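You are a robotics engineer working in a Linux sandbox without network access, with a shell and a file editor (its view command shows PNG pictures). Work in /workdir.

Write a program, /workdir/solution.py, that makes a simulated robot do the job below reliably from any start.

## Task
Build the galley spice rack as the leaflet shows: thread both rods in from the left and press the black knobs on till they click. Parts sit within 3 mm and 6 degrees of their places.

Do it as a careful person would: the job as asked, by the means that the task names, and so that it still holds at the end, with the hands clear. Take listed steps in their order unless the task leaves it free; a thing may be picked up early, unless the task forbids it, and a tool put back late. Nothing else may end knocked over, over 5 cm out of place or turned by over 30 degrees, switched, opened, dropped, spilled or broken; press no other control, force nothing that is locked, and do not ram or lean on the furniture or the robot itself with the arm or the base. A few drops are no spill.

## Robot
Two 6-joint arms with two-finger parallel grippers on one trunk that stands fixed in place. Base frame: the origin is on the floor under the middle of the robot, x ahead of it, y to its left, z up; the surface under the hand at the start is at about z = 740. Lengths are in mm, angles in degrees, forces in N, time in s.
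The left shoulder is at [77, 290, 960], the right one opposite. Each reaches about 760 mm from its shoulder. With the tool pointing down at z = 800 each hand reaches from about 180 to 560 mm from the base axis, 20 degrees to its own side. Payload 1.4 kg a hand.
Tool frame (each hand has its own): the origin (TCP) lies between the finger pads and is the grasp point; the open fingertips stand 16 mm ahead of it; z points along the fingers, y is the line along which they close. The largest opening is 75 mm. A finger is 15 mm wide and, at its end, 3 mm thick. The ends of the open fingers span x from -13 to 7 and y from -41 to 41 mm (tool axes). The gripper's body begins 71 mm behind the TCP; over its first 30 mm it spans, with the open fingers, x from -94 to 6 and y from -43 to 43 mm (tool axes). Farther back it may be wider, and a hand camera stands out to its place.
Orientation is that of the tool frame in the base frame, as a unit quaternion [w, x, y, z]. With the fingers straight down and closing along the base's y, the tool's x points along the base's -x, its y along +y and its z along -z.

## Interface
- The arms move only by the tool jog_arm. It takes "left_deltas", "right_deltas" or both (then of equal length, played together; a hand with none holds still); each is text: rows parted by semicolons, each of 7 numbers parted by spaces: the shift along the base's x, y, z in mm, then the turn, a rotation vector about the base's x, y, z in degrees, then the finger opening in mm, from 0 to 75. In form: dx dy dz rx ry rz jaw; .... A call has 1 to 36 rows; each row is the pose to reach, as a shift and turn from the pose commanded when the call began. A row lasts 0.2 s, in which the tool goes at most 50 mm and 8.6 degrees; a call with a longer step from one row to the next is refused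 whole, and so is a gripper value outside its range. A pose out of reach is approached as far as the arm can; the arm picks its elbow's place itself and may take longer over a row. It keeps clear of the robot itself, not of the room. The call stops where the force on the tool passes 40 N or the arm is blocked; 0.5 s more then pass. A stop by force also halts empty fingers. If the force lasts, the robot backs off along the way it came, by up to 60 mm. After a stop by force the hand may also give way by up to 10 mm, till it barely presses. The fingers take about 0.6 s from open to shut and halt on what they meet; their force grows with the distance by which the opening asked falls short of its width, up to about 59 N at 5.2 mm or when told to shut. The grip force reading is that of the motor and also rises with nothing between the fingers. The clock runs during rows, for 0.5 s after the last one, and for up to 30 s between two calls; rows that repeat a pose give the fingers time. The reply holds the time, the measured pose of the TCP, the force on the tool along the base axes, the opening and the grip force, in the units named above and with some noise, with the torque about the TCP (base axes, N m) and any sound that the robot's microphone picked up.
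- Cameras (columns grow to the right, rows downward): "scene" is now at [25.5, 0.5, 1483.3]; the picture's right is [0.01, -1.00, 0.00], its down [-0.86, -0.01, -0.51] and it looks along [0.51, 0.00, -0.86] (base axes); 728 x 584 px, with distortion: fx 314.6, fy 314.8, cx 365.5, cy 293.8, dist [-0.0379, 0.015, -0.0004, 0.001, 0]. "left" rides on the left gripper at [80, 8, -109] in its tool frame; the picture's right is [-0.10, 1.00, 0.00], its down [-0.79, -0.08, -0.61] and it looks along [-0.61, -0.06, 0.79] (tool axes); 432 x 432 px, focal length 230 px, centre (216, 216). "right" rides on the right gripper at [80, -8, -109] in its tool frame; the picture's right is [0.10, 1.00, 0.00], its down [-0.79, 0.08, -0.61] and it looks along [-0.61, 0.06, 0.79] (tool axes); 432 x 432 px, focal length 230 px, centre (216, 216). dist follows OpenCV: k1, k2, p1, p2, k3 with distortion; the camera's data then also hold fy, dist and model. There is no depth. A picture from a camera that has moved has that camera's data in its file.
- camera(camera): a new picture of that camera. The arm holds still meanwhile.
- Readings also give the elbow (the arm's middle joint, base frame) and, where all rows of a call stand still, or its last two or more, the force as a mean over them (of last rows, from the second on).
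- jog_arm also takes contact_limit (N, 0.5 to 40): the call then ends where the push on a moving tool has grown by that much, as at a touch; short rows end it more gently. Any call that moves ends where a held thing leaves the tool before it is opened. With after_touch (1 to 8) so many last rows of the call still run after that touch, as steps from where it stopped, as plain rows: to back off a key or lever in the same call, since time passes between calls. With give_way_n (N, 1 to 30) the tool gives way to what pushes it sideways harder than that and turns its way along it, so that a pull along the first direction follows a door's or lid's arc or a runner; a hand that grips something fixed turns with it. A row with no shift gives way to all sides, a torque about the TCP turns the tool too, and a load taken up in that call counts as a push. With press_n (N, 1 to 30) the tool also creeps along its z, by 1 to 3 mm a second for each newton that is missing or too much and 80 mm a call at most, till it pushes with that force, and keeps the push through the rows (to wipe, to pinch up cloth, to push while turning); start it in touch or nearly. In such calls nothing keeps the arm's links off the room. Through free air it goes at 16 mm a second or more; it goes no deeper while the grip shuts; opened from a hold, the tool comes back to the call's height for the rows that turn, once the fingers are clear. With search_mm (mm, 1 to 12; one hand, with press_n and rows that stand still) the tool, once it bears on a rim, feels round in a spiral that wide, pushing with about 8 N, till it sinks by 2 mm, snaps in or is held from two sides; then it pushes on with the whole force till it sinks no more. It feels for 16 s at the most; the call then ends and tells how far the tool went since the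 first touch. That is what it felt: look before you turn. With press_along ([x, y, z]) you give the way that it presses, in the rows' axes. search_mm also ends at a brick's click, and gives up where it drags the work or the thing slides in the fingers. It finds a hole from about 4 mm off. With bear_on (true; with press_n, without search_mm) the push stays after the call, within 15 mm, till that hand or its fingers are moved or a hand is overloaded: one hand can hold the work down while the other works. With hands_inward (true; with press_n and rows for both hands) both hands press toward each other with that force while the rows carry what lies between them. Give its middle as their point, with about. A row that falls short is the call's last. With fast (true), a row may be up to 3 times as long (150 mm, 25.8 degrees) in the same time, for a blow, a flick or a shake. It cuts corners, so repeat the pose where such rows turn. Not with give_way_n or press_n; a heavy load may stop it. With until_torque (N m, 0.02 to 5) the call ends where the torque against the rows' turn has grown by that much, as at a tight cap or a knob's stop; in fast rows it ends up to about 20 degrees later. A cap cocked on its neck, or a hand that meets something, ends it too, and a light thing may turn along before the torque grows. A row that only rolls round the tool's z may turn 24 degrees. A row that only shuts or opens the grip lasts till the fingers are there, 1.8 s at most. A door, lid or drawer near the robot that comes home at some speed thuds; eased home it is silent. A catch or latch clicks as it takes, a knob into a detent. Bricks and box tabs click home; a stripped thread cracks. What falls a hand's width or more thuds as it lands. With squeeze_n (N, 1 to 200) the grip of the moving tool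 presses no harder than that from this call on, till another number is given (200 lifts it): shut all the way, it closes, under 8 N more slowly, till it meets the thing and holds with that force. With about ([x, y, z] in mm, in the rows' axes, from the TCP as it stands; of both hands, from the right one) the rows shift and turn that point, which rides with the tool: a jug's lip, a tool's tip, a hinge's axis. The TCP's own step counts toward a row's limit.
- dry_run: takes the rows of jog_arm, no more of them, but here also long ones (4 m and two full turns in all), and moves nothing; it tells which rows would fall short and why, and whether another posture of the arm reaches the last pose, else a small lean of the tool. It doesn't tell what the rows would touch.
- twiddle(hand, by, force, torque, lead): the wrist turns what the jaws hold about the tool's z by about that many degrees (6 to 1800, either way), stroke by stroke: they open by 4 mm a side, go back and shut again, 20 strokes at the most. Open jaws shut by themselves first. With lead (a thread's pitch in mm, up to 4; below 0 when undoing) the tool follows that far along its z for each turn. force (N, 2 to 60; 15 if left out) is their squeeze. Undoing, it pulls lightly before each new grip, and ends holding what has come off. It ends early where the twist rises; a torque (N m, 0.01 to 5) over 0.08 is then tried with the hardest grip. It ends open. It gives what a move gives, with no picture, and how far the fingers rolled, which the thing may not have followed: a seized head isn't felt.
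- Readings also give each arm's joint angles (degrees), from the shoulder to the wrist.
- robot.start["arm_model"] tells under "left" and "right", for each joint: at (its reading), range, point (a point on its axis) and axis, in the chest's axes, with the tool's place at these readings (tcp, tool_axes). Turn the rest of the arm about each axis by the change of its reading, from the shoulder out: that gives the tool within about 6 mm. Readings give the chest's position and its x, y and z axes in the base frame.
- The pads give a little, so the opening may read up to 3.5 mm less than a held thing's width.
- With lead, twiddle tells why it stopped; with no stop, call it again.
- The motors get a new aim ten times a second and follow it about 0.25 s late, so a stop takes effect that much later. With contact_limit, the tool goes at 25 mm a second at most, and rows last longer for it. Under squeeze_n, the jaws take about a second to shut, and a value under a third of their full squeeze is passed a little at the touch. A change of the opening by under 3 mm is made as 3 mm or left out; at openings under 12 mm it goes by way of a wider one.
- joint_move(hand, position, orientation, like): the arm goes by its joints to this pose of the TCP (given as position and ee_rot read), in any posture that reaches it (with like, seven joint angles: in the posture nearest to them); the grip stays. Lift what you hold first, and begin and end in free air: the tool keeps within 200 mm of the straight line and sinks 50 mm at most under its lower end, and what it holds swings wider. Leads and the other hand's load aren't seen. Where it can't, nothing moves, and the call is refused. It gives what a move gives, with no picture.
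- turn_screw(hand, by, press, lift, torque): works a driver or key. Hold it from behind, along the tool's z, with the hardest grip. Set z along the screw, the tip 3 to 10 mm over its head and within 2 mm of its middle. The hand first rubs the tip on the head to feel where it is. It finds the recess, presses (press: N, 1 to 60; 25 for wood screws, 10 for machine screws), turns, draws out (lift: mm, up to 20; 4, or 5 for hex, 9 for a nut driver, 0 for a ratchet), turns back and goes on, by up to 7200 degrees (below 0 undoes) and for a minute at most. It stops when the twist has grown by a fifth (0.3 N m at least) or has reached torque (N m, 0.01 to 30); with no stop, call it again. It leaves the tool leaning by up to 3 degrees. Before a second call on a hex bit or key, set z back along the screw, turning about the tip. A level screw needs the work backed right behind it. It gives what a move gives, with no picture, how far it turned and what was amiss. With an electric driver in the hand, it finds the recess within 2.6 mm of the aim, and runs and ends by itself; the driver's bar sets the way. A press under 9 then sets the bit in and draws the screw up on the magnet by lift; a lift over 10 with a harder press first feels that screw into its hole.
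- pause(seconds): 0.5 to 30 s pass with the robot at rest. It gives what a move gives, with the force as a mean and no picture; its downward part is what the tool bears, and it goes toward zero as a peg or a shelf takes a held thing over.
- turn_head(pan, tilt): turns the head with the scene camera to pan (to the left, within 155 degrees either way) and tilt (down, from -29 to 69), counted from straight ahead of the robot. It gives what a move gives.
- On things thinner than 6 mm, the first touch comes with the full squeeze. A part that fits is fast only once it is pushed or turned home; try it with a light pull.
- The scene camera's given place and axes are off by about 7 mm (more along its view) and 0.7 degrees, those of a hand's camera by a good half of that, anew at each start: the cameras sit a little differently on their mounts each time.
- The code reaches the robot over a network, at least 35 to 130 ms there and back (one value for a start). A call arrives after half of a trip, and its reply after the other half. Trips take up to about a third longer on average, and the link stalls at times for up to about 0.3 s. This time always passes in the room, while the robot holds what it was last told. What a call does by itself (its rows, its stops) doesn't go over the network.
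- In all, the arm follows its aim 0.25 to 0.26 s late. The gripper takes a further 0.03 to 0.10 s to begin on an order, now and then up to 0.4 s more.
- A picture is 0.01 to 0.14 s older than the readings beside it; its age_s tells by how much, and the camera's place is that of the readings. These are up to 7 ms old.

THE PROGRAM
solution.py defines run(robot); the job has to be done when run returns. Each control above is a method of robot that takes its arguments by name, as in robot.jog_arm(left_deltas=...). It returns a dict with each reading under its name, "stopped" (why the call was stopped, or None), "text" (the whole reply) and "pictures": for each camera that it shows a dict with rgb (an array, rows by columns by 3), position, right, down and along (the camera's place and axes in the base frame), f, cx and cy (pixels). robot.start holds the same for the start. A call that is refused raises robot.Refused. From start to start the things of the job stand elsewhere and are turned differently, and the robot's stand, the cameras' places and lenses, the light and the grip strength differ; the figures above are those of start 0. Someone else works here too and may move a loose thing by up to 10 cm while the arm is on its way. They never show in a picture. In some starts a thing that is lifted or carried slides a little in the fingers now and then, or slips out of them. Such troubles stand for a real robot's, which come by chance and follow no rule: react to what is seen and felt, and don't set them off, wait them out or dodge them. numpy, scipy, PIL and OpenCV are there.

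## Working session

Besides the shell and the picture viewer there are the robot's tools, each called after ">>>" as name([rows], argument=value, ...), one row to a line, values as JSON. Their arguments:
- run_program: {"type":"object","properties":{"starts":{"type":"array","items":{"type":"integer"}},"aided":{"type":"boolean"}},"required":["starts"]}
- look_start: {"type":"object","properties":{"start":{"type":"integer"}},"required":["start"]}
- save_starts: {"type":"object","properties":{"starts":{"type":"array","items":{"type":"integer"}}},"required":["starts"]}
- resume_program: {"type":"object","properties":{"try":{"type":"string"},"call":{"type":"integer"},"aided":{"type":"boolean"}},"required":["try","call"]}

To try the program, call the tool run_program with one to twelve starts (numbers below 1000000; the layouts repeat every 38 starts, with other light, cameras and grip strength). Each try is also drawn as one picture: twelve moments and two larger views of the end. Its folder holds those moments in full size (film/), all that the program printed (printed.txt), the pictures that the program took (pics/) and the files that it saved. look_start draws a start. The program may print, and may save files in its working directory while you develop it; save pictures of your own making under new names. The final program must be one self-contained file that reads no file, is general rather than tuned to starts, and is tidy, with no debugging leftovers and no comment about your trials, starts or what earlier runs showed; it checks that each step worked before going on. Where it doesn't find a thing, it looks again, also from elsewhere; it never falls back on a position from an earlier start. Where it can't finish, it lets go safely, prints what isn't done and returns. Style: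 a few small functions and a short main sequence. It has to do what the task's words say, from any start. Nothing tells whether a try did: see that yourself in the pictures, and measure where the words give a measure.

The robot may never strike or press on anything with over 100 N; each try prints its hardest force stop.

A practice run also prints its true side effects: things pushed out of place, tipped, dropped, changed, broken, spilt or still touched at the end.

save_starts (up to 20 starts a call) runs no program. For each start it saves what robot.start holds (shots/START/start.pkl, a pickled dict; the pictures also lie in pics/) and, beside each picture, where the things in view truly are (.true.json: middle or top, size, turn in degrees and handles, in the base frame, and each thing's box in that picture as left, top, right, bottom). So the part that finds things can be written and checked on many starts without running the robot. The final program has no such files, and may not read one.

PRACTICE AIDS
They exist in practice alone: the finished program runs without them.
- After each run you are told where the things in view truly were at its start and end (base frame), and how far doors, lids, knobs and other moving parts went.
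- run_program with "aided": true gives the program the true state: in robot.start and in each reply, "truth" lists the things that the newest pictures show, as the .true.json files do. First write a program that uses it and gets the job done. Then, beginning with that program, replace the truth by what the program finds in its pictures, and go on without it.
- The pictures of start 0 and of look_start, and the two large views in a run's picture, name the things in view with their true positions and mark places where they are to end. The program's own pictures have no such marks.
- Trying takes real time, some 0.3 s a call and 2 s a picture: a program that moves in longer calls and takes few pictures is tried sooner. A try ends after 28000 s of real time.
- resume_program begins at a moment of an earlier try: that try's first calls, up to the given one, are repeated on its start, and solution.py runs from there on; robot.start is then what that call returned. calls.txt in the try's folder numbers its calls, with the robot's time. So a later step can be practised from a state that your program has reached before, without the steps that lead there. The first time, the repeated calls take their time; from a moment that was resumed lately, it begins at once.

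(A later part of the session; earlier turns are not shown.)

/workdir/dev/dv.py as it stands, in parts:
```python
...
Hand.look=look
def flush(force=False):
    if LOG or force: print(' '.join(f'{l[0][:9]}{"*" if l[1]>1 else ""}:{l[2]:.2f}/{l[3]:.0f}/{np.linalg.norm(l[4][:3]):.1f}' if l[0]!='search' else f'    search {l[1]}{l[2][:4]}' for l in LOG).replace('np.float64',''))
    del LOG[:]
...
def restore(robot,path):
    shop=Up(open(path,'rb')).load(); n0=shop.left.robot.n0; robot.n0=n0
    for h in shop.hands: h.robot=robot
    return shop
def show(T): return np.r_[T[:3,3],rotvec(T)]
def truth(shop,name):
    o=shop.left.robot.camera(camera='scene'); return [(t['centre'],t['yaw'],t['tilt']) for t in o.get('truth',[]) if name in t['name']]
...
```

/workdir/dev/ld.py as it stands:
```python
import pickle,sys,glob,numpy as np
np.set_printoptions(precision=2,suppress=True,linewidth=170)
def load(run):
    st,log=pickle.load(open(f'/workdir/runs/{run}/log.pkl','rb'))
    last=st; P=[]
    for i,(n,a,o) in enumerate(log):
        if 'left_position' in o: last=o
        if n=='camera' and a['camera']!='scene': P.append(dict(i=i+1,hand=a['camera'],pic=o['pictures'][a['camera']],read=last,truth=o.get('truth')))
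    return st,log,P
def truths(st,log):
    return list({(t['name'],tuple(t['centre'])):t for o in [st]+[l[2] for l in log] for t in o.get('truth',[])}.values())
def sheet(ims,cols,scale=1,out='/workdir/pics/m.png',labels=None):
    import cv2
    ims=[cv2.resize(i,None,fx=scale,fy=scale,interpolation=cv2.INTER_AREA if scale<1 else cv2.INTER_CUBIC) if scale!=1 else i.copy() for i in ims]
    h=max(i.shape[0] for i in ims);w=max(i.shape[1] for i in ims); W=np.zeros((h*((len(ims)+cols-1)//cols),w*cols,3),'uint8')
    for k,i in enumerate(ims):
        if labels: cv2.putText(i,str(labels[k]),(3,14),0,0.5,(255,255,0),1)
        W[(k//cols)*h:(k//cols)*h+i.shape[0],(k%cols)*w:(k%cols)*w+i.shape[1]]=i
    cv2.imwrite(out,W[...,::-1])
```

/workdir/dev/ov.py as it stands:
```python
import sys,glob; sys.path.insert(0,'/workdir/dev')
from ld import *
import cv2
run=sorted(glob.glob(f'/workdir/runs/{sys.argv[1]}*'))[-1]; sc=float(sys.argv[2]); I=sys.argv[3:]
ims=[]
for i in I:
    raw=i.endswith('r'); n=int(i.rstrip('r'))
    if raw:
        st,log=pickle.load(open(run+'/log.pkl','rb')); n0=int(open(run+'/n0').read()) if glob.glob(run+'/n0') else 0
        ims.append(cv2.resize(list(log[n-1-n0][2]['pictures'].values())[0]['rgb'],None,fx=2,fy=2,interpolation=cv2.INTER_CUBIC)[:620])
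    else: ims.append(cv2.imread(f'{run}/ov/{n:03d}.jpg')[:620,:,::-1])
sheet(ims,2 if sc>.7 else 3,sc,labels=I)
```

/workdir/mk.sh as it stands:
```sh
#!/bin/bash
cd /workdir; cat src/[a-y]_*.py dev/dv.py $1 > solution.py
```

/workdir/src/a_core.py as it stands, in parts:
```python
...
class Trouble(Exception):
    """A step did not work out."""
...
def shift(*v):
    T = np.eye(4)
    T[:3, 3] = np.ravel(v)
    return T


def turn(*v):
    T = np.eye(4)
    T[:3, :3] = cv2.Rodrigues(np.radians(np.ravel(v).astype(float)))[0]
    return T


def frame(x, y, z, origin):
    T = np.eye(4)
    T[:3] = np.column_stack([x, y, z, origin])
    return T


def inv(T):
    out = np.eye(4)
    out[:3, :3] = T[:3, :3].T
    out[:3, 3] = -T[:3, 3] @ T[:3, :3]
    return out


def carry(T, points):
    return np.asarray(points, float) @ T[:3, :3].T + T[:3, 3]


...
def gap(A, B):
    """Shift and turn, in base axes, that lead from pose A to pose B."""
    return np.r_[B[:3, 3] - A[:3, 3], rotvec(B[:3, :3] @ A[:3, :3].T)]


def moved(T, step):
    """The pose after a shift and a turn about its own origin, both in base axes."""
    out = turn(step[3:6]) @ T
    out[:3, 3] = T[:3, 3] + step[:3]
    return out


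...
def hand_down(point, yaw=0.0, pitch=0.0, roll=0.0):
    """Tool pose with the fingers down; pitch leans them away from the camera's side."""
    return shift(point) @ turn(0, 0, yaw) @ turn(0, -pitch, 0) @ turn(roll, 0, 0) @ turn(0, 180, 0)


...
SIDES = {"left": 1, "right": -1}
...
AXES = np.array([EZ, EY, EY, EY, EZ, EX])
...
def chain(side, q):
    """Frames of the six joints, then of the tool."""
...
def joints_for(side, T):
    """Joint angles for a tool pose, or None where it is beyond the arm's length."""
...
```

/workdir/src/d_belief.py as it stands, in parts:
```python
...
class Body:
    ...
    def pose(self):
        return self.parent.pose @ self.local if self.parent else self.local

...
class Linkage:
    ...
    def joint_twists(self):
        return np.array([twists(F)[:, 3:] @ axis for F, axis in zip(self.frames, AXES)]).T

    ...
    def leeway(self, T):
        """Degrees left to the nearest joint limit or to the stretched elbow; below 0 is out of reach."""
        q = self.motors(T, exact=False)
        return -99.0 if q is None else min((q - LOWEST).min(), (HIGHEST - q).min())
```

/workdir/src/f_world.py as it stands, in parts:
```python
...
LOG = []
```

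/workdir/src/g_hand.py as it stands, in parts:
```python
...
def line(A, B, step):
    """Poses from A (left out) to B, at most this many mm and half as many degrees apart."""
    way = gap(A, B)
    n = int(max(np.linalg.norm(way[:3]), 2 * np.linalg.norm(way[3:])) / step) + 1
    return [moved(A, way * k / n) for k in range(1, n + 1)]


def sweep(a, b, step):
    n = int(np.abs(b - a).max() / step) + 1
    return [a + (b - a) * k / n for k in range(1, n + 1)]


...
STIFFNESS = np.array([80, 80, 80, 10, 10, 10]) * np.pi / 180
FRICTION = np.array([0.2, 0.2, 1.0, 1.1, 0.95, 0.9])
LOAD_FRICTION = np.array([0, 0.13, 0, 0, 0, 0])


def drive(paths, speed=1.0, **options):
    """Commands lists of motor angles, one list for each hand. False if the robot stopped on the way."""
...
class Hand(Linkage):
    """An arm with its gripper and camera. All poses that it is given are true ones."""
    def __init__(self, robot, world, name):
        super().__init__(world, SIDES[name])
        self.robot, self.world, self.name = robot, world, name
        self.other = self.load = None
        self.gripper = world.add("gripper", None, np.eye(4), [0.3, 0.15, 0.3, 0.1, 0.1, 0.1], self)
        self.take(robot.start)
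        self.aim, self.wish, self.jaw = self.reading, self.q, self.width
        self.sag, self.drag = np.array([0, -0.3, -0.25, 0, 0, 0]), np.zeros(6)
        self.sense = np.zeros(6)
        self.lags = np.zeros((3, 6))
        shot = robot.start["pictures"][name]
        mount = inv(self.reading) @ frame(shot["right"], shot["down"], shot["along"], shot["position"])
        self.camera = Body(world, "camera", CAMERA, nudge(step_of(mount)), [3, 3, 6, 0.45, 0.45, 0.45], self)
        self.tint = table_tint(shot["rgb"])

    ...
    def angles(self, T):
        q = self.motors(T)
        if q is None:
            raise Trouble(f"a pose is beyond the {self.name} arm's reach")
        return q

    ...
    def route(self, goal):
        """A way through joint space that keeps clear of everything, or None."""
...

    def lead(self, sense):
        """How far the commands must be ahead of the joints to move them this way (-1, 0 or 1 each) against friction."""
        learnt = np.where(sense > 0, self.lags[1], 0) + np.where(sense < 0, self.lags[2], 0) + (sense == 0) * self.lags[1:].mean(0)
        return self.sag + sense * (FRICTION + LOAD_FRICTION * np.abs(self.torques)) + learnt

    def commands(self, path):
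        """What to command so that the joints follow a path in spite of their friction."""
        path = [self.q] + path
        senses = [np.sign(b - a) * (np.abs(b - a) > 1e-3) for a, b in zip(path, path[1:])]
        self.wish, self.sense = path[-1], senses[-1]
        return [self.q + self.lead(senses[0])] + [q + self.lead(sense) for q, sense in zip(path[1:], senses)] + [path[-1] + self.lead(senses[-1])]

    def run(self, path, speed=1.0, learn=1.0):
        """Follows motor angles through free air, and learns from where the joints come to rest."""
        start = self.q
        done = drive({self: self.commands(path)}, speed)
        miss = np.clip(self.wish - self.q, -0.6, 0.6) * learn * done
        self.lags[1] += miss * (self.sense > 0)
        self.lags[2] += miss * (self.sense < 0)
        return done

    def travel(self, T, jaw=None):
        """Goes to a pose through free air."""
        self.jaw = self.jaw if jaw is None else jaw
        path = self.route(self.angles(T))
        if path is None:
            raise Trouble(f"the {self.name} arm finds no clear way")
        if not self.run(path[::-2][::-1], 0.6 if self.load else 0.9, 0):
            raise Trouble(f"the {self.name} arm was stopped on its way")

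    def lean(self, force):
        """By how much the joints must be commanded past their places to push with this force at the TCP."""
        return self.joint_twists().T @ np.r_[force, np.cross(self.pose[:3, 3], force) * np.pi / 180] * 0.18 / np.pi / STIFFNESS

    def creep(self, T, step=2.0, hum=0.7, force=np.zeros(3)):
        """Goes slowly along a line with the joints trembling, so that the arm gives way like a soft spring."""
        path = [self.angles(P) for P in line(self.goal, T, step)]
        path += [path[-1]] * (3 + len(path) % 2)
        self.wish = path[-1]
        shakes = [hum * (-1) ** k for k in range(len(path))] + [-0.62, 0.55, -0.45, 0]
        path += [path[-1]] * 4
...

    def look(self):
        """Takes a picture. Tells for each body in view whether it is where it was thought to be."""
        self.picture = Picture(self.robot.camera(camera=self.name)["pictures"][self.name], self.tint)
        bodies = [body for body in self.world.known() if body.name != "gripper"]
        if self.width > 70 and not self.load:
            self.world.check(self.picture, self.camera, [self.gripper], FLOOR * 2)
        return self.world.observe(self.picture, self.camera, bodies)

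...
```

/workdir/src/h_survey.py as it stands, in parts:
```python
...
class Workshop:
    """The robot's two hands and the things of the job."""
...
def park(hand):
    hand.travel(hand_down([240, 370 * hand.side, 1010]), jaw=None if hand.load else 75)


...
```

```bash
cd /workdir; cat > /tmp/a.py <<'E'
exec(open('/workdir/src/a_core.py').read())
import pickle
np.set_printoptions(precision=2,suppress=True,linewidth=190,floatmode='fixed',sign=' ')
st,log=pickle.load(open('/workdir/runs/015_start0/log.pkl','rb'))
def rd(r,n):
    w,*v=r[n+'_ee_rot']; T=shift(r[n+'_position']); T[:3,:3]=Rotation.from_quat([*v,w]).as_matrix(); return T
K=np.array([80,80,80,10,10,10])*np.pi/180
for n in ('left','right'):
  s=SIDES[n]; aim=rd(st,n)
  for i,(c,k,r) in enumerate(log):
    if n+'_deltas' in k: aim=moved(aim,np.array(k[n+'_deltas'].split(';')[-1].split(),float))
    if i<4: continue
    T=rd(r,n); q=joints_for(s,T); F=chain(s,q); f=np.array(r[n+'_wrist_force']); t=np.array(r[n+'_wrist_torque'])
    tau=np.array([(Fk[:3,:3]@ax)@(t+np.cross((T[:3,3]-Fk[:3,3])/1000,f)) for Fk,ax in zip(F,AXES)])
    e=joints_for(s,aim)-q; d=-tau/K-e
    print(i,e,d,gap(aim,chain(s,q-tau/K)[-1]))
E
python3 /tmp/a.py
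```

```text
4 [-0.60 -0.01  0.71 -0.84 -1.08 -1.03] [ 0.37  0.54  0.52  5.74 -0.35  0.31] [-27.19   1.74  -6.88  -0.05   6.78  -0.03]
5 [-0.42  0.29  0.40 -0.55 -0.40 -0.69] [ 0.32  0.13  0.46  3.64 -0.22  0.48] [-17.76   1.69  -4.40   0.03   4.20  -0.20]
6 [-0.04  0.70  0.06 -0.23 -0.13 -0.22] [ 0.01 -0.36  0.17 -0.69 -0.12  0.03] [ 2.23 -0.33  1.24 -0.12 -0.88 -0.06]
7 [ 0.01  0.77 -0.42  0.22  0.37 -0.05] [ 0.19 -0.81 -0.19 -4.39  0.60  0.59] [19.80  2.91  7.93  0.70 -5.43 -0.15]
8 [ 0.05  0.77 -0.80  0.64  0.59  0.42] [ 0.28 -1.08 -0.28 -5.89  1.41  0.61] [26.60  5.88 11.02  1.51 -7.27  0.21]
9 [ 0.06  0.75 -1.11  0.77  0.83  0.74] [ 0.03 -1.31 -0.71 -9.71  0.07  0.12] [ 44.35   0.47  19.10   0.12 -11.74  -0.06]
10 [ 0.07  1.02 -1.37  0.78  0.88  0.80] [-0.02 -1.70 -0.49 -9.35 -0.09 -0.05] [ 41.99  -0.11  19.19  -0.02 -11.55  -0.01]
11 [ 0.24  1.01 -1.61  1.09  0.87  1.02] [  0.09  -1.71  -0.38 -10.50   0.93   0.04] [ 46.14   3.90  19.77   1.07 -12.58   0.40]
12 [ 0.19  0.90 -1.39  1.00  0.70  0.99] [ 0.04 -1.66 -0.58 -9.61  1.01  0.06] [ 43.52   4.17  19.19   1.23 -11.83   0.36]
13 [ 0.19  0.88 -1.41  1.10  0.75  0.93] [ 0.03 -1.46 -0.30 -9.06  1.02  0.14] [ 39.87   4.39  15.62   1.32 -10.78   0.26]
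14 [ 0.37  1.21 -1.79  1.31  0.66  0.92] [ -0.16  -1.82  -0.12 -10.41   1.00   0.08] [ 44.67   3.65  17.88   1.39 -12.30   0.13]
15 [ 0.33  1.22 -1.77  1.28  0.67  0.88] [ -0.30  -1.82  -0.05 -10.11   0.13  -0.11] [ 43.25   0.17  17.12   0.48 -11.96  -0.15]
16 [ 0.31  1.20 -1.73  1.26  0.67  0.86] [-0.12 -1.83 -0.08 -9.80  0.84 -0.08] [ 42.07   3.24  16.99   1.17 -11.68   0.26]
17 [ 0.30  1.18 -1.69  1.24  0.66  0.97] [-0.01 -1.85 -0.01 -8.73  1.38  0.01] [ 37.24   5.29  15.50   1.68 -10.54   0.46]
18 [-0.01  0.74 -1.26  0.74  0.25  0.54] [ 0.12 -1.44 -0.62 -9.14  0.50 -0.09] [ 41.78   3.23  17.36   0.76 -11.17   0.38]
19 [-0.26  0.30 -0.81  0.32 -0.06  0.19] [ 0.26 -1.03 -0.76 -6.49  0.17 -0.08] [31.46  2.53 13.38  0.33 -8.28  0.40]
20 [-0.56 -0.03 -0.46  0.02 -0.36 -0.21] [ 0.45 -0.20  0.05 -1.44 -0.57 -0.10] [ 5.94  0.59  1.41 -0.54 -1.59  0.37]
21 [-0.50 -0.40 -0.09 -0.38 -0.72 -0.50] [ 0.56  0.48  0.80  4.63  0.15 -0.09] [-24.08   2.66  -6.84   0.05   5.91   0.68]
22 [-0.21 -0.86  0.39 -0.77 -0.91 -0.63] [-0.02  1.11  0.72  6.84 -0.90 -0.33] [-33.50  -2.99  -8.90  -0.96   8.68   0.10]
23 [-0.50 -0.86  0.69 -0.91 -0.88 -0.85] [ 0.25  1.45  1.11  9.49 -0.80  0.16] [-47.02  -0.91 -11.38  -0.71  12.04  -0.07]
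24 [-0.50 -0.73  0.60 -0.86 -1.04 -0.92] [ 0.14  1.28  1.19  9.74 -1.37 -0.02] [-48.39  -2.78 -11.09  -1.20  12.22  -0.12]
25 [-0.35 -1.06  0.90 -0.98 -1.11 -0.95] [ 0.08  1.68  0.84  8.97 -1.05  0.08] [-43.59  -1.77 -11.82  -0.78  11.50  -0.22]
26 [-0.29 -0.62  0.74 -0.94 -1.19 -0.94] [-0.10  1.07  0.86  9.11 -1.20  0.02] [-43.94  -2.68  -9.81  -0.86  11.07  -0.39]
27 [-0.39 -0.84  0.65 -0.87 -0.98 -1.06] [ 0.10  1.27  1.04  9.69 -0.94  0.28] [-47.34  -0.50 -11.51  -0.46  12.00  -0.39]
28 [-0.41 -0.92  0.76 -0.77 -0.67 -0.80] [ 0.05  1.38  0.75  8.21 -1.22 -0.13] [-39.69  -2.06 -10.91  -0.87  10.39  -0.11]
29 [-0.39 -0.93  0.74 -0.75 -0.68 -0.78] [ 0.11  1.34  0.95  9.94 -1.12  0.03] [-47.97  -1.14 -11.24  -0.69  12.25  -0.16]
30 [-0.35 -0.85  0.63 -0.71 -0.69 -0.73] [ 0.26  1.18  0.90  8.97 -0.21  0.00] [-43.31   1.94 -10.95   0.14  11.05   0.21]
31 [ 0.43  0.93 -1.73  1.36  0.96  1.19] [-0.41 -1.78 -0.22 -9.53 -0.24 -0.52] [ 41.52  -2.65  17.85  -0.25 -11.52  -0.02]
32 [ 0.45  0.83 -1.61  0.88  0.65  0.92] [-0.28 -1.34 -0.15 -9.75  0.59 -0.43] [ 42.00   0.56  15.42   0.57 -11.23   0.33]
33 [ 0.44  0.85 -1.50  0.86  0.54  0.90] [-0.26 -1.33  0.16 -6.99  0.88  0.01] [29.10  1.71 10.54  0.97 -8.15  0.03]
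34 [-0.26 -0.82  0.67 -1.16 -1.11 -1.07] [ 0.16  1.30  0.84  8.32  0.01  0.50] [-40.32   2.46 -11.34   0.46  10.41  -0.32]
35 [-0.18 -0.78  0.64 -0.89 -0.98 -0.51] [-0.07  1.28  0.91  8.43 -0.67 -0.38] [-41.38  -1.14 -11.30  -0.38  10.68   0.14]
36 [-0.21 -0.71  0.49 -0.82 -0.86 -0.51] [-0.05  1.13  1.04  8.57 -0.86 -0.55] [-42.56  -1.68 -11.16  -0.60  10.81   0.28]
4 [-0.37 -0.10 -0.36 -0.72 -0.68 -0.32] [ 0.08 -0.22 -0.06 -1.21 -0.90 -0.13] [ 5.13 -2.61  2.91 -1.02 -1.39 -0.11]
5 [-0.01  0.31 -0.73 -0.38 -0.39  0.13] [-0.09 -0.41  0.33 -2.64 -0.33 -0.23] [ 9.51 -2.63  3.22 -0.62 -2.67  0.02]
6 [ 0.19  0.73 -1.24  0.10 -0.06  0.44] [ 0.08 -1.71 -0.63 -9.83  0.70 -0.37] [ 43.68  -1.06  25.95  -0.48 -12.15   0.71]
7 [ 0.41  1.13 -1.52  0.48  0.38  0.66] [ -0.03  -2.40  -0.93 -13.23   0.72  -0.33] [ 58.24  -2.64  38.33  -0.71 -16.54   0.59]
8 [ 0.43  1.10 -1.01  0.72  0.57  0.43] [  0.25  -2.05  -1.18 -13.13   1.46   0.23] [ 59.50   2.62  36.38   0.38 -16.43   0.67]
9 [ 0.54  1.28 -1.25  0.89  0.57  0.82] [ -0.26  -2.50  -1.56 -16.68   0.59  -0.48] [ 74.11  -5.23  48.55  -0.96 -20.71   0.45]
10 [ 0.22  1.36 -1.51  1.08  0.89  0.37] [  0.44  -2.55  -1.13 -15.64   1.26   0.21] [ 69.21   4.04  43.73   0.31 -19.36   0.81]
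11 [ 0.44  1.30 -1.45  1.08  0.81  0.39] [ -0.08  -2.23  -0.99 -15.34   0.75  -0.05] [ 67.46  -1.57  39.33  -0.19 -18.57   0.29]
12 [ 0.44  1.45 -1.59  1.09  0.76  0.43] [ -0.09  -2.53  -0.93 -15.28   0.93   0.26] [ 67.11  -0.45  40.81   0.23 -18.76   0.07]
13 [ 0.59  1.44 -1.61  1.26  0.64  0.74] [ -0.31  -2.29  -0.72 -15.14   0.74  -0.06] [ 65.88  -2.51  36.92   0.05 -18.16   0.06]
14 [ 0.56  1.28 -1.65  1.37  0.47  0.86] [ -0.04  -2.28  -0.90 -16.23   1.77   0.11] [ 71.14   3.15  39.33   1.19 -19.44   0.59]
15 [ 0.42  1.04 -1.10  0.95  0.66  0.51] [ -0.26  -2.20  -1.36 -14.54   0.37  -0.02] [ 66.25  -2.76  38.63  -0.14 -18.10  -0.09]
16 [ 0.41  1.02 -1.07  0.94  0.66  0.50] [ -0.29  -1.81  -1.16 -14.49   0.27   0.03] [ 65.31  -3.17  34.14  -0.20 -17.46  -0.20]
17 [ 0.41  1.11 -1.19  1.09  0.66  0.50] [  0.08  -2.30  -1.36 -15.15   1.39   0.02] [ 68.72   3.13  40.44   0.85 -18.83   0.64]
18 [ 0.15  0.73 -0.78  0.65  0.22  0.23] [-0.12 -1.59 -0.77 -8.59 -0.01 -0.17] [ 39.79  -2.35  22.28  -0.41 -10.94   0.03]
19 [-0.07  0.30 -0.31  0.22 -0.09 -0.20] [ 0.14 -0.24 -0.46 -6.63  0.36  0.12] [30.14  1.11  8.53  0.11 -7.34  0.15]
20 [-0.42 -0.13  0.13 -0.19 -0.39 -0.54] [ 0.11 -0.23 -0.98 -4.81 -0.80 -0.16] [24.61 -2.65  9.86 -1.07 -5.98  0.01]
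21 [-0.51 -0.54  0.62 -0.66 -0.77 -0.52] [ 0.28  1.18  0.49  5.95 -0.43 -0.06] [-28.10   2.06 -11.21  -0.06   7.63   0.24]
22 [-0.63 -0.76  0.77 -0.63 -0.78 -0.81] [ 0.44  1.24  0.71  9.63 -0.26  0.49] [-44.64   5.13 -11.88   0.48  11.55  -0.10]
23 [-0.57 -1.16  1.03 -0.75 -0.88 -0.58] [ 0.03  1.77  0.69 11.17 -1.38 -0.04] [-51.81  -0.45 -14.52  -0.47  13.69  -0.19]
24 [-0.60 -1.54  1.39 -1.08 -0.80 -0.67] [ 0.20  2.30  0.37 11.30 -1.09 -0.09] [-51.02   1.78 -16.83  -0.10  14.02   0.09]
25 [-0.54 -1.96  1.38 -1.35 -0.99 -0.46] [ 0.30  2.65  0.66 13.75 -0.35 -0.02] [-62.56   5.83 -19.19   0.97  17.04   0.26]
26 [-0.57 -1.80  1.09 -1.11 -1.02 -0.78] [-0.04  2.29  1.12 15.83 -1.15  0.30] [-73.53   3.03 -17.46   0.59  19.24  -0.52]
27 [-0.64 -1.60  0.67 -0.75 -0.88 -0.75] [ 0.12  2.11  1.45 14.72 -1.03  0.45] [-70.09   4.68 -18.92   0.75  18.25  -0.50]
28 [-0.53 -1.46  0.57 -0.64 -0.60 -0.48] [ 0.12  1.92  1.34 13.06 -1.08  0.00] [-62.53   3.53 -18.47   0.45  16.35  -0.08]
29 [-0.52 -1.46  0.57 -0.64 -0.60 -0.47] [ 0.06  1.57  0.98 12.04 -1.44 -0.31] [-56.49   1.29 -15.40  -0.11  14.69   0.07]
30 [-0.47 -1.42  0.51 -0.62 -0.60 -0.53] [-0.02  1.62  0.80  9.74 -1.29  0.01] [-45.98   0.47 -15.82  -0.11  12.22  -0.31]
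31 [ 0.12  1.37 -1.62  1.49  1.16  0.90] [ -0.06  -2.22  -0.59 -14.43  -0.29  -0.62] [ 62.27  -4.37  35.05  -1.24 -17.19   0.38]
32 [ 0.01  1.26 -1.55  1.17  0.82  0.27] [  0.48  -2.00  -0.81 -15.72   1.22   0.32] [ 68.57   5.03  36.75   0.55 -18.56   0.70]
33 [-0.02  1.17 -1.35  1.06  0.83  0.25] [  0.20  -2.32  -0.99 -13.55  -0.11  -0.16] [ 60.54  -1.26  36.81  -0.83 -16.84   0.30]
34 [-0.74 -1.56  0.81 -0.97 -1.00 -1.34] [  0.76   2.28   1.12  12.16   0.18   1.20] [-57.09  11.62 -20.66   1.76  15.39  -0.40]
35 [-0.58 -1.61  0.72 -0.79 -0.75 -0.90] [ 0.23  2.35  1.46 14.05 -0.89  0.59] [-67.37   5.65 -20.89   0.86  17.81  -0.50]
36 [-0.55 -1.56  0.66 -0.77 -0.76 -0.87] [ 0.38  2.12  1.18 12.18 -0.14  0.57] [-57.74   7.91 -19.82   1.37  15.39  -0.21]
```

```bash
cd /workdir; cat > dev/e4.py <<'E'
def main(robot):
    shop=Workshop(robot)
    for h in shop.hands: park(h)
    Q={h:h.angles(hand_down([60+r,310*h.side,930],0,15)) for h,r in zip(shop.hands,(280,420))}
    S=np.array([1,1,-1,1,1,1.]); out=[]
    drive({h:sweep(h.q,Q[h]-3*S,5) for h in shop.hands})
    def go(tag,ds):
        drive({h:[Q[h]+d*S for d in ds] for h in shop.hands}); out.append((tag,shop.left.reply['t'],[(h.q-Q[h])*S for h in shop.hands]))
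    for k in range(4):
        go('back',[-4]*5); go('long',[-3,-2,-1]+[0]*10); go('zero',[0]*3)
    for k in range(4):
        go('back',[-4]*5); go('most',[-3,-2,-1]+[-.9]*3); go('rest',[0]*5); go('zero',[0]*3)
    for k in range(5): go('tiny',[0.01,0,0.01,0,0.01,0])
    pickle.dump(out,open('out.pkl','wb'))
E
./mk.sh dev/e4.py
```

```text
(no output)
```

>>> run_program(starts=[0], aided=true)

```text
start 0: the program ran to its end; ended at 63 s after 36 calls; force stops 0; side effects: none; picture: runs/016_start0/film.png
truly, at the start (base frame, mm): spice rack base middle [385.0, 5.0, 749.0], turned 62.0 degrees; rack upright middle [469.0, 289.0, 797.0], turned -104.0 degrees; rack upright middle [457.0, 239.0, 797.0], turned -104.0 degrees; rack upright middle [444.0, 188.0, 797.0], turned -104.0 degrees; rack back board middle [598.0, 96.0, 788.0], turned -89.0 degrees; guard rail rod middle [559.0, -191.0, 761.0], turned -72.0 degrees; guard rail rod middle [605.0, -177.0, 761.0], turned -72.0 degrees; rail end knob middle [353.0, -186.0, 750.0], turned 58.0 degrees; rail end knob middle [393.0, -256.0, 750.0], turned 80.0 degrees; upright holder middle [450.0, 241.0, 751.0], turned -104.0 degrees; rail rest middle [581.0, -182.0, 751.0], turned -72.0 degrees; back board holder middle [598.0, 96.0, 752.0], turned -89.0 degrees; power outlet middle [515.0, 380.0, 760.0], turned -90.0 degrees; battery gauge middle [430.0, 440.0, 759.0], turned -90.0 degrees; charging outlet middle [515.0, 450.0, 760.0], turned -90.0 degrees; dimmer knob middle [590.0, 380.0, 750.0], turned -90.0 degrees
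truly, at the end (base frame, mm): spice rack base middle [385.0, 5.0, 749.0], turned 62.0 degrees; rack upright middle [469.0, 289.0, 797.0], turned -104.0 degrees; rack upright middle [457.0, 239.0, 797.0], turned -104.0 degrees; rack upright middle [444.0, 188.0, 797.0], turned -104.0 degrees; rack back board middle [598.0, 96.0, 788.0], turned -89.0 degrees; guard rail rod middle [559.0, -191.0, 761.0], turned -72.0 degrees; guard rail rod middle [605.0, -177.0, 761.0], turned -72.0 degrees; rail end knob middle [353.0, -186.0, 750.0], turned 58.0 degrees; rail end knob middle [393.0, -256.0, 750.0], turned 80.0 degrees; upright holder middle [450.0, 241.0, 751.0], turned -104.0 degrees; battery gauge middle [430.0, 440.0, 759.0], turned -90.0 degrees; rail rest middle [581.0, -182.0, 751.0], turned -72.0 degrees; power outlet middle [515.0, 380.0, 760.0], turned -90.0 degrees; charging outlet middle [515.0, 450.0, 760.0], turned -90.0 degrees; dimmer knob middle [590.0, 380.0, 750.0], turned -90.0 degrees; dimmer unit middle [590.0, 450.0, 762.0], turned -90.0 degrees
```

```bash
cd /workdir; python3 -c "
import pickle,numpy as np
np.set_printoptions(precision=2,suppress=True,linewidth=170,floatmode='fixed')
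for d,t,q in pickle.load(open('runs/016_start0/out.pkl','rb')): 
  if d not in ('back',): print('%s %5.1f'%(d,t),q[0],q[1])
"
```

```text
long  11.5 [-0.42 -0.93 -1.55 -1.12 -0.87 -1.00] [-0.52 -1.87 -2.08 -1.56 -0.70 -0.84]
zero  12.6 [-0.40 -0.91 -1.51 -1.09 -0.87 -0.98] [-0.50 -1.85 -2.05 -1.55 -0.70 -0.83]
long  17.4 [-0.07 -0.73 -1.21 -0.85 -0.86 -0.53] [-0.22 -1.10 -0.90 -0.70 -1.04 -0.48]
zero  18.5 [-0.07 -0.69 -1.15 -0.83 -0.86 -0.53] [-0.21 -1.08 -0.84 -0.66 -1.04 -0.47]
long  23.2 [-0.21 -0.70 -1.14 -0.93 -0.82 -0.68] [-0.11 -1.03 -0.68 -0.78 -1.06 -0.37]
zero  24.4 [-0.19 -0.68 -1.10 -0.91 -0.83 -0.66] [-0.10 -1.01 -0.63 -0.74 -1.07 -0.36]
long  29.1 [ 0.11 -0.83 -1.37 -1.13 -1.12 -0.51] [-0.37 -0.69 -0.28 -0.49 -1.01 -0.51]
zero  30.3 [ 0.10 -0.79 -1.31 -1.11 -1.12 -0.51] [-0.36 -0.64 -0.19 -0.45 -1.02 -0.50]
most  33.6 [-1.39 -1.54 -2.12 -1.79 -1.65 -1.97] [-1.37 -1.61 -1.53 -1.46 -1.78 -1.28]
rest  35.2 [-0.11 -1.14 -1.85 -1.32 -0.93 -0.82] [-0.26 -1.08 -0.95 -0.63 -0.92 -0.50]
zero  36.3 [-0.11 -1.12 -1.81 -1.29 -0.93 -0.82] [-0.24 -1.06 -0.89 -0.60 -0.92 -0.48]
most  39.7 [-1.17 -1.61 -2.14 -1.73 -1.82 -1.78] [-1.44 -2.41 -2.52 -2.00 -1.73 -1.46]
rest  41.2 [-0.11 -0.98 -1.39 -0.90 -1.05 -0.83] [-0.34 -1.36 -1.57 -1.11 -0.78 -0.56]
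zero  42.4 [-0.11 -0.94 -1.33 -0.88 -1.05 -0.83] [-0.32 -1.34 -1.52 -1.08 -0.78 -0.54]
most  45.7 [-1.25 -1.77 -1.96 -1.28 -1.67 -1.95] [-1.25 -1.74 -2.15 -1.92 -1.54 -1.47]
rest  47.3 [-0.35 -0.92 -1.06 -0.53 -0.87 -1.05] [-0.37 -1.03 -0.94 -0.57 -0.81 -0.36]
zero  48.4 [-0.33 -1.00 -1.13 -0.62 -0.87 -1.03] [-0.36 -1.12 -1.07 -0.71 -0.81 -0.35]
most  51.8 [-1.24 -1.81 -2.28 -1.78 -1.69 -1.83] [-1.46 -2.19 -2.16 -1.84 -1.63 -1.35]
rest  53.3 [-0.26 -0.94 -1.24 -0.91 -0.67 -0.94] [-0.38 -1.62 -1.54 -0.93 -0.76 -0.60]
zero  54.5 [-0.24 -0.92 -1.20 -0.89 -0.67 -0.92] [-0.37 -1.51 -1.62 -1.00 -0.77 -0.59]
tiny  56.2 [-0.24 -0.88 -1.14 -0.87 -0.67 -0.92] [-0.34 -1.47 -1.53 -0.96 -0.78 -0.56]
tiny  58.0 [-0.22 -0.84 -1.08 -0.85 -0.68 -0.90] [-0.31 -1.45 -1.40 -0.96 -0.78 -0.53]
tiny  59.8 [-0.20 -0.81 -1.03 -0.73 -0.68 -0.88] [-0.28 -1.40 -1.39 -1.00 -0.79 -0.50]
tiny  61.5 [-0.27 -0.87 -1.08 -0.82 -0.68 -0.83] [-0.24 -1.26 -1.16 -0.79 -0.82 -0.35]
tiny  63.3 [-0.25 -0.76 -0.90 -0.64 -0.67 -0.92] [-0.24 -1.33 -1.25 -0.93 -0.80 -0.46]
```

```bash
cd /workdir; cat > dev/e4.py <<'E'
def main(robot):
    shop=Workshop(robot)
    for h in shop.hands: park(h)
    Q={h:h.angles(hand_down([60+340,310*h.side,960],0,15)) for h in shop.hands}
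    S=np.array([1,.5,-.5,.5,1,1.]); out=[]
    def go(ds):
        drive({h:[Q[h]+d*S for d in ds] for h in shop.hands}); return [gap(h.aim,h.reading) for h in shop.hands]
    drive({h:sweep(h.q,Q[h]-12*S,5) for h in shop.hands})
    for n,step in ((12,2),(1,2),(1,.5),(8,.5),(1,.15),(1,.05)):
        go([-14]*3); d=-8; E=[go([-10,-9]+[d]*4)]
        for k in range(10):
            E.append(go([d+step*(i+1)/n for i in range(n)]+[d+step]*3)); d+=step
        E=np.array(E); out.append(E); D=np.diff(E,axis=0).reshape(-1,6); print(n,step,'incr',np.sqrt((D**2).mean(0)),'lag5',np.sqrt(((E[5:]-E[:-5])**2).mean((0,1))), 'y',E[:,1,1])
    pickle.dump(out,open('out.pkl','wb'))
E
./mk.sh dev/e4.py
```

```text
(no output)
```

>>> run_program(starts=[0], aided=true)

```text
start 0: the program ran to its end; ended at 146 s after 75 calls; force stops 0; side effects: none; picture: runs/017_start0/film.png
truly, at the start (base frame, mm): spice rack base middle [385.0, 5.0, 749.0], turned 62.0 degrees; rack upright middle [469.0, 289.0, 797.0], turned -104.0 degrees; rack upright middle [457.0, 239.0, 797.0], turned -104.0 degrees; rack upright middle [444.0, 188.0, 797.0], turned -104.0 degrees; rack back board middle [598.0, 96.0, 788.0], turned -89.0 degrees; guard rail rod middle [559.0, -191.0, 761.0], turned -72.0 degrees; guard rail rod middle [605.0, -177.0, 761.0], turned -72.0 degrees; rail end knob middle [353.0, -186.0, 750.0], turned 58.0 degrees; rail end knob middle [393.0, -256.0, 750.0], turned 80.0 degrees; upright holder middle [450.0, 241.0, 751.0], turned -104.0 degrees; rail rest middle [581.0, -182.0, 751.0], turned -72.0 degrees; back board holder middle [598.0, 96.0, 752.0], turned -89.0 degrees; power outlet middle [515.0, 380.0, 760.0], turned -90.0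 degrees; battery gauge middle [430.0, 440.0, 759.0], turned -90.0 degrees; charging outlet middle [515.0, 450.0, 760.0], turned -90.0 degrees; dimmer knob middle [590.0, 380.0, 750.0], turned -90.0 degrees
truly, at the end (base frame, mm): spice rack base middle [385.0, 5.0, 749.0], turned 62.0 degrees; rack upright middle [469.0, 289.0, 797.0], turned -104.0 degrees; rack upright middle [457.0, 239.0, 797.0], turned -104.0 degrees; rack upright middle [444.0, 188.0, 797.0], turned -104.0 degrees; rack back board middle [598.0, 96.0, 788.0], turned -89.0 degrees; guard rail rod middle [559.0, -191.0, 761.0], turned -72.0 degrees; guard rail rod middle [605.0, -177.0, 761.0], turned -72.0 degrees; rail end knob middle [353.0, -186.0, 750.0], turned 58.0 degrees; rail end knob middle [393.0, -256.0, 750.0], turned 80.0 degrees; upright holder middle [450.0, 241.0, 751.0], turned -104.0 degrees; power outlet middle [515.0, 380.0, 760.0], turned -90.0 degrees; battery gauge middle [430.0, 440.0, 759.0], turned -90.0 degrees; charging outlet middle [515.0, 450.0, 760.0], turned -90.0 degrees; back board holder middle [598.0, 96.0, 752.0], turned -89.0 degrees; dimmer knob middle [590.0, 380.0, 750.0], turned -90.0 degrees; rail rest middle [581.0, -182.0, 751.0], turned -72.0 degrees
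12 2 incr [0.86 0.9  0.82 0.17 0.26 0.14] lag5 [1.58 1.13 0.81 0.22 0.37 0.15] y [-5.85 -4.69 -4.48 -4.33 -4.9  -5.91 -6.61 -5.03 -5.93 -6.05 -5.64]
1 2 incr [0.83 0.82 1.37 0.19 0.26 0.15] lag5 [1.47 1.43 1.56 0.19 0.48 0.11] y [-5.05 -4.89 -5.68 -6.33 -4.9  -4.21 -4.91 -4.23 -4.03 -4.55 -3.34]
1 0.5 incr [0.56 0.65 0.73 0.14 0.24 0.17] lag5 [0.6  0.8  0.88 0.17 0.28 0.18] y [-4.05 -4.68 -3.54 -3.81 -4.69 -3.59 -3.31 -3.74 -4.68 -4.23 -4.79]
8 0.5 incr [0.7  0.86 0.69 0.24 0.23 0.13] lag5 [1.01 0.81 1.86 0.22 0.26 0.15] y [-4.25 -4.08 -3.04 -4.21 -3.99 -3.99 -5.61 -4.74 -4.68 -3.53 -4.89]
1 0.15 incr [0.28 0.84 0.4  0.19 0.14 0.13] lag5 [0.43 0.86 0.86 0.21 0.15 0.16] y [-6.45 -5.43 -5.33 -4.32 -4.01 -5.21 -4.7  -6.   -4.6  -4.9  -5.11]
1 0.05 incr [0.27 0.56 0.36 0.13 0.08 0.1 ] lag5 [0.29 1.22 0.47 0.18 0.14 0.18] y [-3.75 -4.01 -3.17 -3.43 -3.7  -3.56 -3.53 -3.79 -4.15 -4.52 -3.38]
```

```bash
cd /workdir
python3 - <<'E'
s=open('src/g_hand.py').read()
s=s.replace('''FRICTION = np.array([0.2, 0.2, 1.0, 1.1, 0.95, 0.9])
LOAD_FRICTION = np.array([0, 0.13, 0, 0, 0, 0])
''','''FRICTION = np.array([0.25, 0.2, 1.0, 1.0, 0.9, 0.75])
LOAD_FRICTION = np.array([0, 0.13, 0, 0, 0, 0])
SAG = np.array([0, -0.25, -0.25, 0, 0, 0])
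CLOSE = np.array([0.05, 0.05, 0.08, 0.1, 0.1, 0.15])
''')
s=s.replace('''        self.sag, self.drag = np.array([0, -0.3, -0.25, 0, 0, 0]), np.zeros(6)
        self.sense = np.zeros(6)
        self.lags = np.zeros((3, 6))
''','''        self.bias, self.friction, self.sense = SAG, FRICTION, np.zeros(6)
''')
a=s.index('    def lead(self'); b=s.index('    def look(self')
s=s[:a]+'''    def lead(self, sense):
        """How far the commands must be ahead of the joints to move them this way (-1, 0 or 1 each) against friction."""
        return self.bias + sense * (self.friction + LOAD_FRICTION * np.abs(self.torques))

    def commands(self, path, rest=3):
        """What to command so that the joints follow a path. Joints that need not move are left to their friction."""
        path = np.array([self.q, *path])
        senses = np.sign(np.diff(path, axis=0)) * (np.abs(path - self.q).max(0) > CLOSE)
        self.wish, self.sense = path[-1], senses[-1]
        return [q + self.lead(sense) for q, sense in zip([*path, *[path[-1]] * rest], [senses[0], *senses, *[senses[-1]] * rest])]

    def run(self, path, speed=1.0):
        """Follows motor angles through free air, and learns from where the joints come to rest."""
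        if not drive({self: self.commands(path)}, speed):
            raise Trouble(f"the {self.name} arm was stopped on its way")
        miss = np.clip(self.wish - self.q, -0.8, 0.8) * np.abs(self.sense)
        self.friction = self.friction + 0.08 * miss * self.sense
        self.bias = SAG + 0.85 * (self.bias - SAG + 0.75 * miss)

    def travel(self, T, jaw=None):
        """Goes to a pose through free air."""
        self.jaw = self.jaw if jaw is None else jaw
        path = self.route(self.angles(T))
        if path is None:
            raise Trouble(f"the {self.name} arm finds no clear way")
        self.run(path[::-2][::-1], 0.6 if self.load else 0.9)

    def glide(self, T, step=8.0):
        """Goes along a straight line through free air."""
        self.run([self.angles(P) for P in line(self.pose, T, step)])

    def poise(self, T, point=(0, 0, 0), within=(0.6, 0.6, 0.8), axes=np.eye(4)):
        """Makes small moves until a point that rides on the tool is where it should be, along the axes of a frame."""
        for attempt in range(9):
            miss = (carry(T, point) - carry(self.pose, point)) @ axes[:3, :3]
            if np.linalg.norm(miss / within) < 1 + attempt / 10 and np.linalg.norm(gap(self.pose, T)[3:]) < 0.7:
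                break
            self.glide(T)
        LOG.append(('poise', attempt, miss))

    def lean(self, force):
        """By how much the joints must be commanded past their places to push with this force at the TCP."""
        return self.joint_twists().T @ np.r_[force, np.cross(self.pose[:3, 3], force) * np.pi / 180] * 0.18 / np.pi / STIFFNESS

    def creep(self, T, step=2.0, force=np.zeros(3)):
        """Goes slowly along a line on which it may touch something."""
        rows, push = self.commands([self.angles(P) for P in line(self.pose, T, step)]), self.lean(force)
        return drive({self: [q + push * min(1, k / 4) for k, q in enumerate(rows)]})

    def grip(self, jaw, **options):
        self.jaw = jaw
        drive({self: [joints_for(self.side, self.aim)] * 3}, **options)
        return self.width

'''+s[b:]
open('src/g_hand.py','w').write(s)
s=open('dev/dv.py').read()
a=s.index('def flush'); b=s.index('SHAPES=')
s=s[:a]+'''def fmt(l):
    if l[0]=='search': return f'    search {l[1]}{l[2][:4]}'
    if l[0]=='poise': return f'[poise {l[1]} {l[2].round(1)}]'
    if l[0]=='say': return '['+' '.join(str(np.round(x,2)) if not isinstance(x,str) else x for x in l[1:])+']'
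    return f'{l[0][:9]}{"*" if l[1]>1 else ""}:{l[2]:.2f}/{l[3]:.0f}/{np.linalg.norm(l[4][:3]):.1f}'
def flush(force=False):
    if LOG or force: print(' '.join(map(fmt,LOG)).replace('np.float64',''))
    del LOG[:]
'''+s[b:]
s=s.replace('''    for h in shop.hands: h.robot=robot
''','''    for h in shop.hands:
        h.robot=robot
        if not hasattr(h,'friction'): h.bias,h.friction,h.sense=SAG,FRICTION,np.zeros(6)
''')
open('dev/dv.py','w').write(s)
E
cat > dev/e2.py <<'E'
def main(robot):
    shop=restore(robot,'/workdir/runs/011_start0/ck_survey.pkl'); L,R=shop.hands; b=shop.base; h=R
    def st(tag): flush(); print(tag,robot.n,'tool in base',show(inv(b.pose)@h.pose@turn(0,180,0)),'w',h.width,h.reply[h.name+'_grip_force'],'dq',h.wish-h.q)
    G=max((hand_down([0,0,25],y) for y in (90,-90)),key=lambda G:h.leeway(b.pose@G))
    h.travel(b.pose@shift(0,0,40)@G,0); h.look(); h.poise(b.pose@shift(0,0,14)@G); st('above'); h.look(); h.poise(b.pose@shift(0,0,12)@G); st('above')
    for z in (4,-2,-6):
        h.creep(b.pose@shift(0,0,z)@G); st(f'down{z}')
    h.look()
    h.grip(20); st('open'); h.look()
    h.creep(b.pose@shift(0,0,40)@G); st('up'); print(truth(shop,'base')); robot.camera(camera=h.name)
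    robot.pause(seconds=10); print(truth(shop,'base'))
    h.glide(b.pose@shift(0,0,40)@turn(0,0,40)@G); st('turned');print(truth(shop,'base'))
    h.creep(b.pose@shift(0,0,-5)@turn(0,0,40)@G); st('down'); h.grip(0); st('shut'); h.creep(shift(0,0,30)@h.goal); print(truth(shop,'base'))
E
./mk.sh dev/e2.py
```

```text
(no output)
```

>>> resume_program(try="011_start0", call=55, aided=true)

```text
start 0: the program ran to its end; ended at 243 s after 26 calls; force stops 0; side effects: sr base is still touched; picture: runs/018_start0/film.png
truly, at the start (base frame, mm): spice rack base middle [385.0, 5.0, 749.0], turned 62.0 degrees; rack upright middle [469.0, 289.0, 797.0], turned -104.0 degrees; rack upright middle [457.0, 239.0, 797.0], turned -104.0 degrees; rack upright middle [444.0, 188.0, 797.0], turned -104.0 degrees; rack back board middle [598.0, 96.0, 788.0], turned -89.0 degrees; guard rail rod middle [559.0, -191.0, 761.0], turned -72.0 degrees; guard rail rod middle [605.0, -177.0, 761.0], turned -72.0 degrees; rail end knob middle [353.0, -186.0, 750.0], turned 58.0 degrees; rail end knob middle [393.0, -256.0, 750.0], turned 80.0 degrees; upright holder middle [450.0, 241.0, 751.0], turned -104.0 degrees; rail rest middle [581.0, -182.0, 751.0], turned -72.0 degrees; back board holder middle [598.0, 96.0, 752.0], turned -89.0 degrees; power outlet middle [515.0, 380.0, 760.0], turned -90.0 degrees; battery gauge middle [430.0, 440.0, 759.0], turned -90.0 degrees; charging outlet middle [515.0, 450.0, 760.0], turned -90.0 degrees; dimmer knob middle [590.0, 380.0, 750.0], turned -90.0 degrees
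truly, at the end (base frame, mm): spice rack base middle [385.0, 3.0, 773.0], turned 101.0 degrees; rack upright middle [469.0, 289.0, 797.0], turned -104.0 degrees; rack upright middle [457.0, 239.0, 797.0], turned -104.0 degrees; rack upright middle [444.0, 188.0, 797.0], turned -104.0 degrees; rack back board middle [598.0, 96.0, 788.0], turned -89.0 degrees; guard rail rod middle [559.0, -191.0, 761.0], turned -72.0 degrees; guard rail rod middle [605.0, -177.0, 761.0], turned -72.0 degrees; rail end knob middle [353.0, -186.0, 750.0], turned 58.0 degrees; back board holder middle [598.0, 96.0, 752.0], turned -89.0 degrees; upright holder middle [450.0, 241.0, 751.0], turned -104.0 degrees; rail rest middle [581.0, -182.0, 751.0], turned -72.0 degrees; battery gauge middle [430.0, 440.0, 759.0], turned -90.0 degrees; power outlet middle [515.0, 380.0, 760.0], turned -90.0 degrees; charging outlet middle [515.0, 450.0, 760.0], turned -90.0 degrees; leaflet middle [780.0, 134.0, 873.0], turned -87.0 degrees; switch panel middle [470.0, 635.0, 765.0], turned -90.0 degrees
  look 57 r base:0.53/352/0.7 board hol:0.90/92/0.6 back boar:0.69/47/0.2 upright h:0.85/40/0.3 knob:0.73/13/0.1
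[poise 5 [-0.8  0.2  0. ]]
above 62 tool in base [  0.19  -0.78  38.98   0.05  -0.19 -89.91] w 0.0 42.5 dq [ 0.07  0.04 -0.07  0.21  0.02  0.16]
  look 63 r base:0.56/340/1.3 board hol:0.88/70/0.3 back boar:0.76/16/0.4
[poise 1 [ 0.4 -0.4  0.2]]
above 64 tool in base [  0.12   0.55  36.84  -0.05   0.02 -89.76] w 0.0 42.3 dq [-0.09 -0.06  0.07 -0.04  0.03  0.15]
down4 65 tool in base [  0.74  -0.37  28.45  -0.17  -0.2  -89.99] w 0.0 42.4 dq [-0.08 -0.13  0.15  0.09  0.21 -0.06]
down-2 66 tool in base [  0.16   0.12  21.44  -0.    -0.15 -89.99] w 0.0 41.5 dq [-0.04 -0.07 -0.24  0.44  0.05 -0.03]
down-6 67 tool in base [  0.29   0.86  17.21  -0.09   0.2  -89.88] w 0.0 42.2 dq [-0.12 -0.39  0.29 -0.1   0.01 -0.  ]
  look 68 r base:0.60/312/1.4 board hol:0.86/64/0.9 back boar:0.85/16/0.3
open 69 tool in base [  0.06   0.82  18.65  -0.19   0.16 -89.82] w 0.0 0.0 dq [-0.21 -0.33  0.33 -0.29  0.08  0.03]
  look 70 r base:0.61/313/0.7 board hol:0.87/64/0.3 back boar:0.72/17/0.2
up 71 tool in base [ -4.57   1.53  53.72  -0.61   1.42 -90.05] w 0.0 0.1 dq [ 0.04 -1.25 -0.49  0.35  0.07 -0.01]
[([382.0, 2.0, 783.0], 62.0, 1)]
[([384.0, 3.0, 785.0], 62.0, 1)]
turned 76 tool in base [ -3.5   -1.46  57.56  -0.11   0.84 -50.35] w 0.0 0.1 dq [ 0.32 -0.76 -0.39  0.35  0.08 -0.02]
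[([387.0, 1.0, 788.0], 101.0, 1)]
down 78 tool in base [  1.67  -0.92  20.08  -0.04  -0.41 -50.14] w 0.0 0.1 dq [ 0.02 -0.    0.1   0.32  0.06 -0.12]
shut 79 tool in base [  1.15  -0.18  19.17  -0.08  -0.26 -50.02] w 0.0 0.0 dq [-0.06 -0.09  0.03  0.31  0.09 -0.08]
[([385.0, 3.0, 773.0], 101.0, 1)]
```

```bash
cd /workdir; python3 - <<'E'
import pickle
st,log=pickle.load(open('runs/018_start0/log.pkl','rb'))
for i,(c,k,r) in enumerate(log):
    if c=='jog_arm': print(i+56,r['t'],k['right_deltas'].split(';')[-1],r['right_gripper_width'],r['right_grip_force'],r['right_wrist_force'])
print(log[-3][2]['text'][:300])
E
python3 dev/ov.py 018 0.75 63 68 70 70r
```

```text
56 182.6 147.533 380.530 -201.680 1.446 2.142 -29.046 0.000 0.0 42.0 [-4.4, -4.0, 1.1]
58 185.1 -8.254 -20.631 -44.892 -4.052 1.700 1.005 0.000 0.0 41.8 [-1.0, -0.4, 3.6]
59 186.6 10.283 15.837 37.243 4.061 -1.852 -1.739 0.000 0.0 42.3 [-2.1, 0.0, -3.7]
60 188.2 -10.941 -11.885 -36.203 -2.695 2.281 1.501 0.000 0.0 42.1 [-2.7, 0.1, 2.6]
61 189.8 6.247 10.802 21.834 1.200 -1.615 -0.901 0.000 0.0 41.6 [-2.0, -1.9, -1.4]
62 191.3 3.622 -3.187 4.471 1.037 -1.410 0.961 0.000 0.0 42.5 [8.1, 6.5, -1.9]
64 193.1 -8.603 -4.319 -23.470 -2.116 2.840 -0.501 0.000 0.0 42.3 [-0.4, -1.1, 3.2]
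65 195.2 0.212 -1.504 -10.467 0.019 -0.057 -0.831 0.000 0.0 42.4 [1.0, 0.7, 2.9]
66 197.2 -1.747 1.314 -5.378 0.647 0.462 0.607 0.000 0.0 41.5 [0.2, 1.1, 2.4]
67 199.0 7.569 5.116 0.734 0.296 -1.684 0.235 0.000 0.0 42.2 [-8.9, -6.7, 3.2]
69 206.0 -0.000 -0.000 0.000 0.000 -0.000 -0.000 20.000 0.0 0.0 [-0.9, -0.4, 0.0]
71 212.4 1.784 2.719 72.308 1.755 -0.960 -0.130 20.000 0.0 0.1 [-0.2, 0.6, -6.8]
76 226.7 -7.944 -5.924 -26.376 -1.833 0.932 41.039 20.000 0.0 0.1 [-10.4, -9.1, -1.4]
78 231.9 -2.016 1.551 -46.718 0.318 -0.424 -0.364 20.000 0.0 0.1 [0.5, -0.4, 1.7]
79 237.9 -0.000 0.000 0.000 0.000 0.000 -0.000 0.000 0.0 0.0 [1.1, 0.4, 0.8]
80 242.4 12.099 4.927 62.652 2.235 -2.657 -0.492 0.000 0.0 0.0 [-0.4, -0.4, -6.6]
t: 237.9
left_position: [233.2, 372.9, 1010.8]
left_ee_rot: [-0.027, -0.029, 0.999, 0.023]
left_wrist_force: [0.5, 0.0, 0.0]
left_mean force: [0.51, 0.01, 0.0]
left_wrist_torque: [-0.06, -0.01, -0.05]
left_gripper_width: 74.9
left_grip_force: 0.0
left_joint angles: [-16.8, -6.9, 0.0, 104.8, 84.4, 93
```

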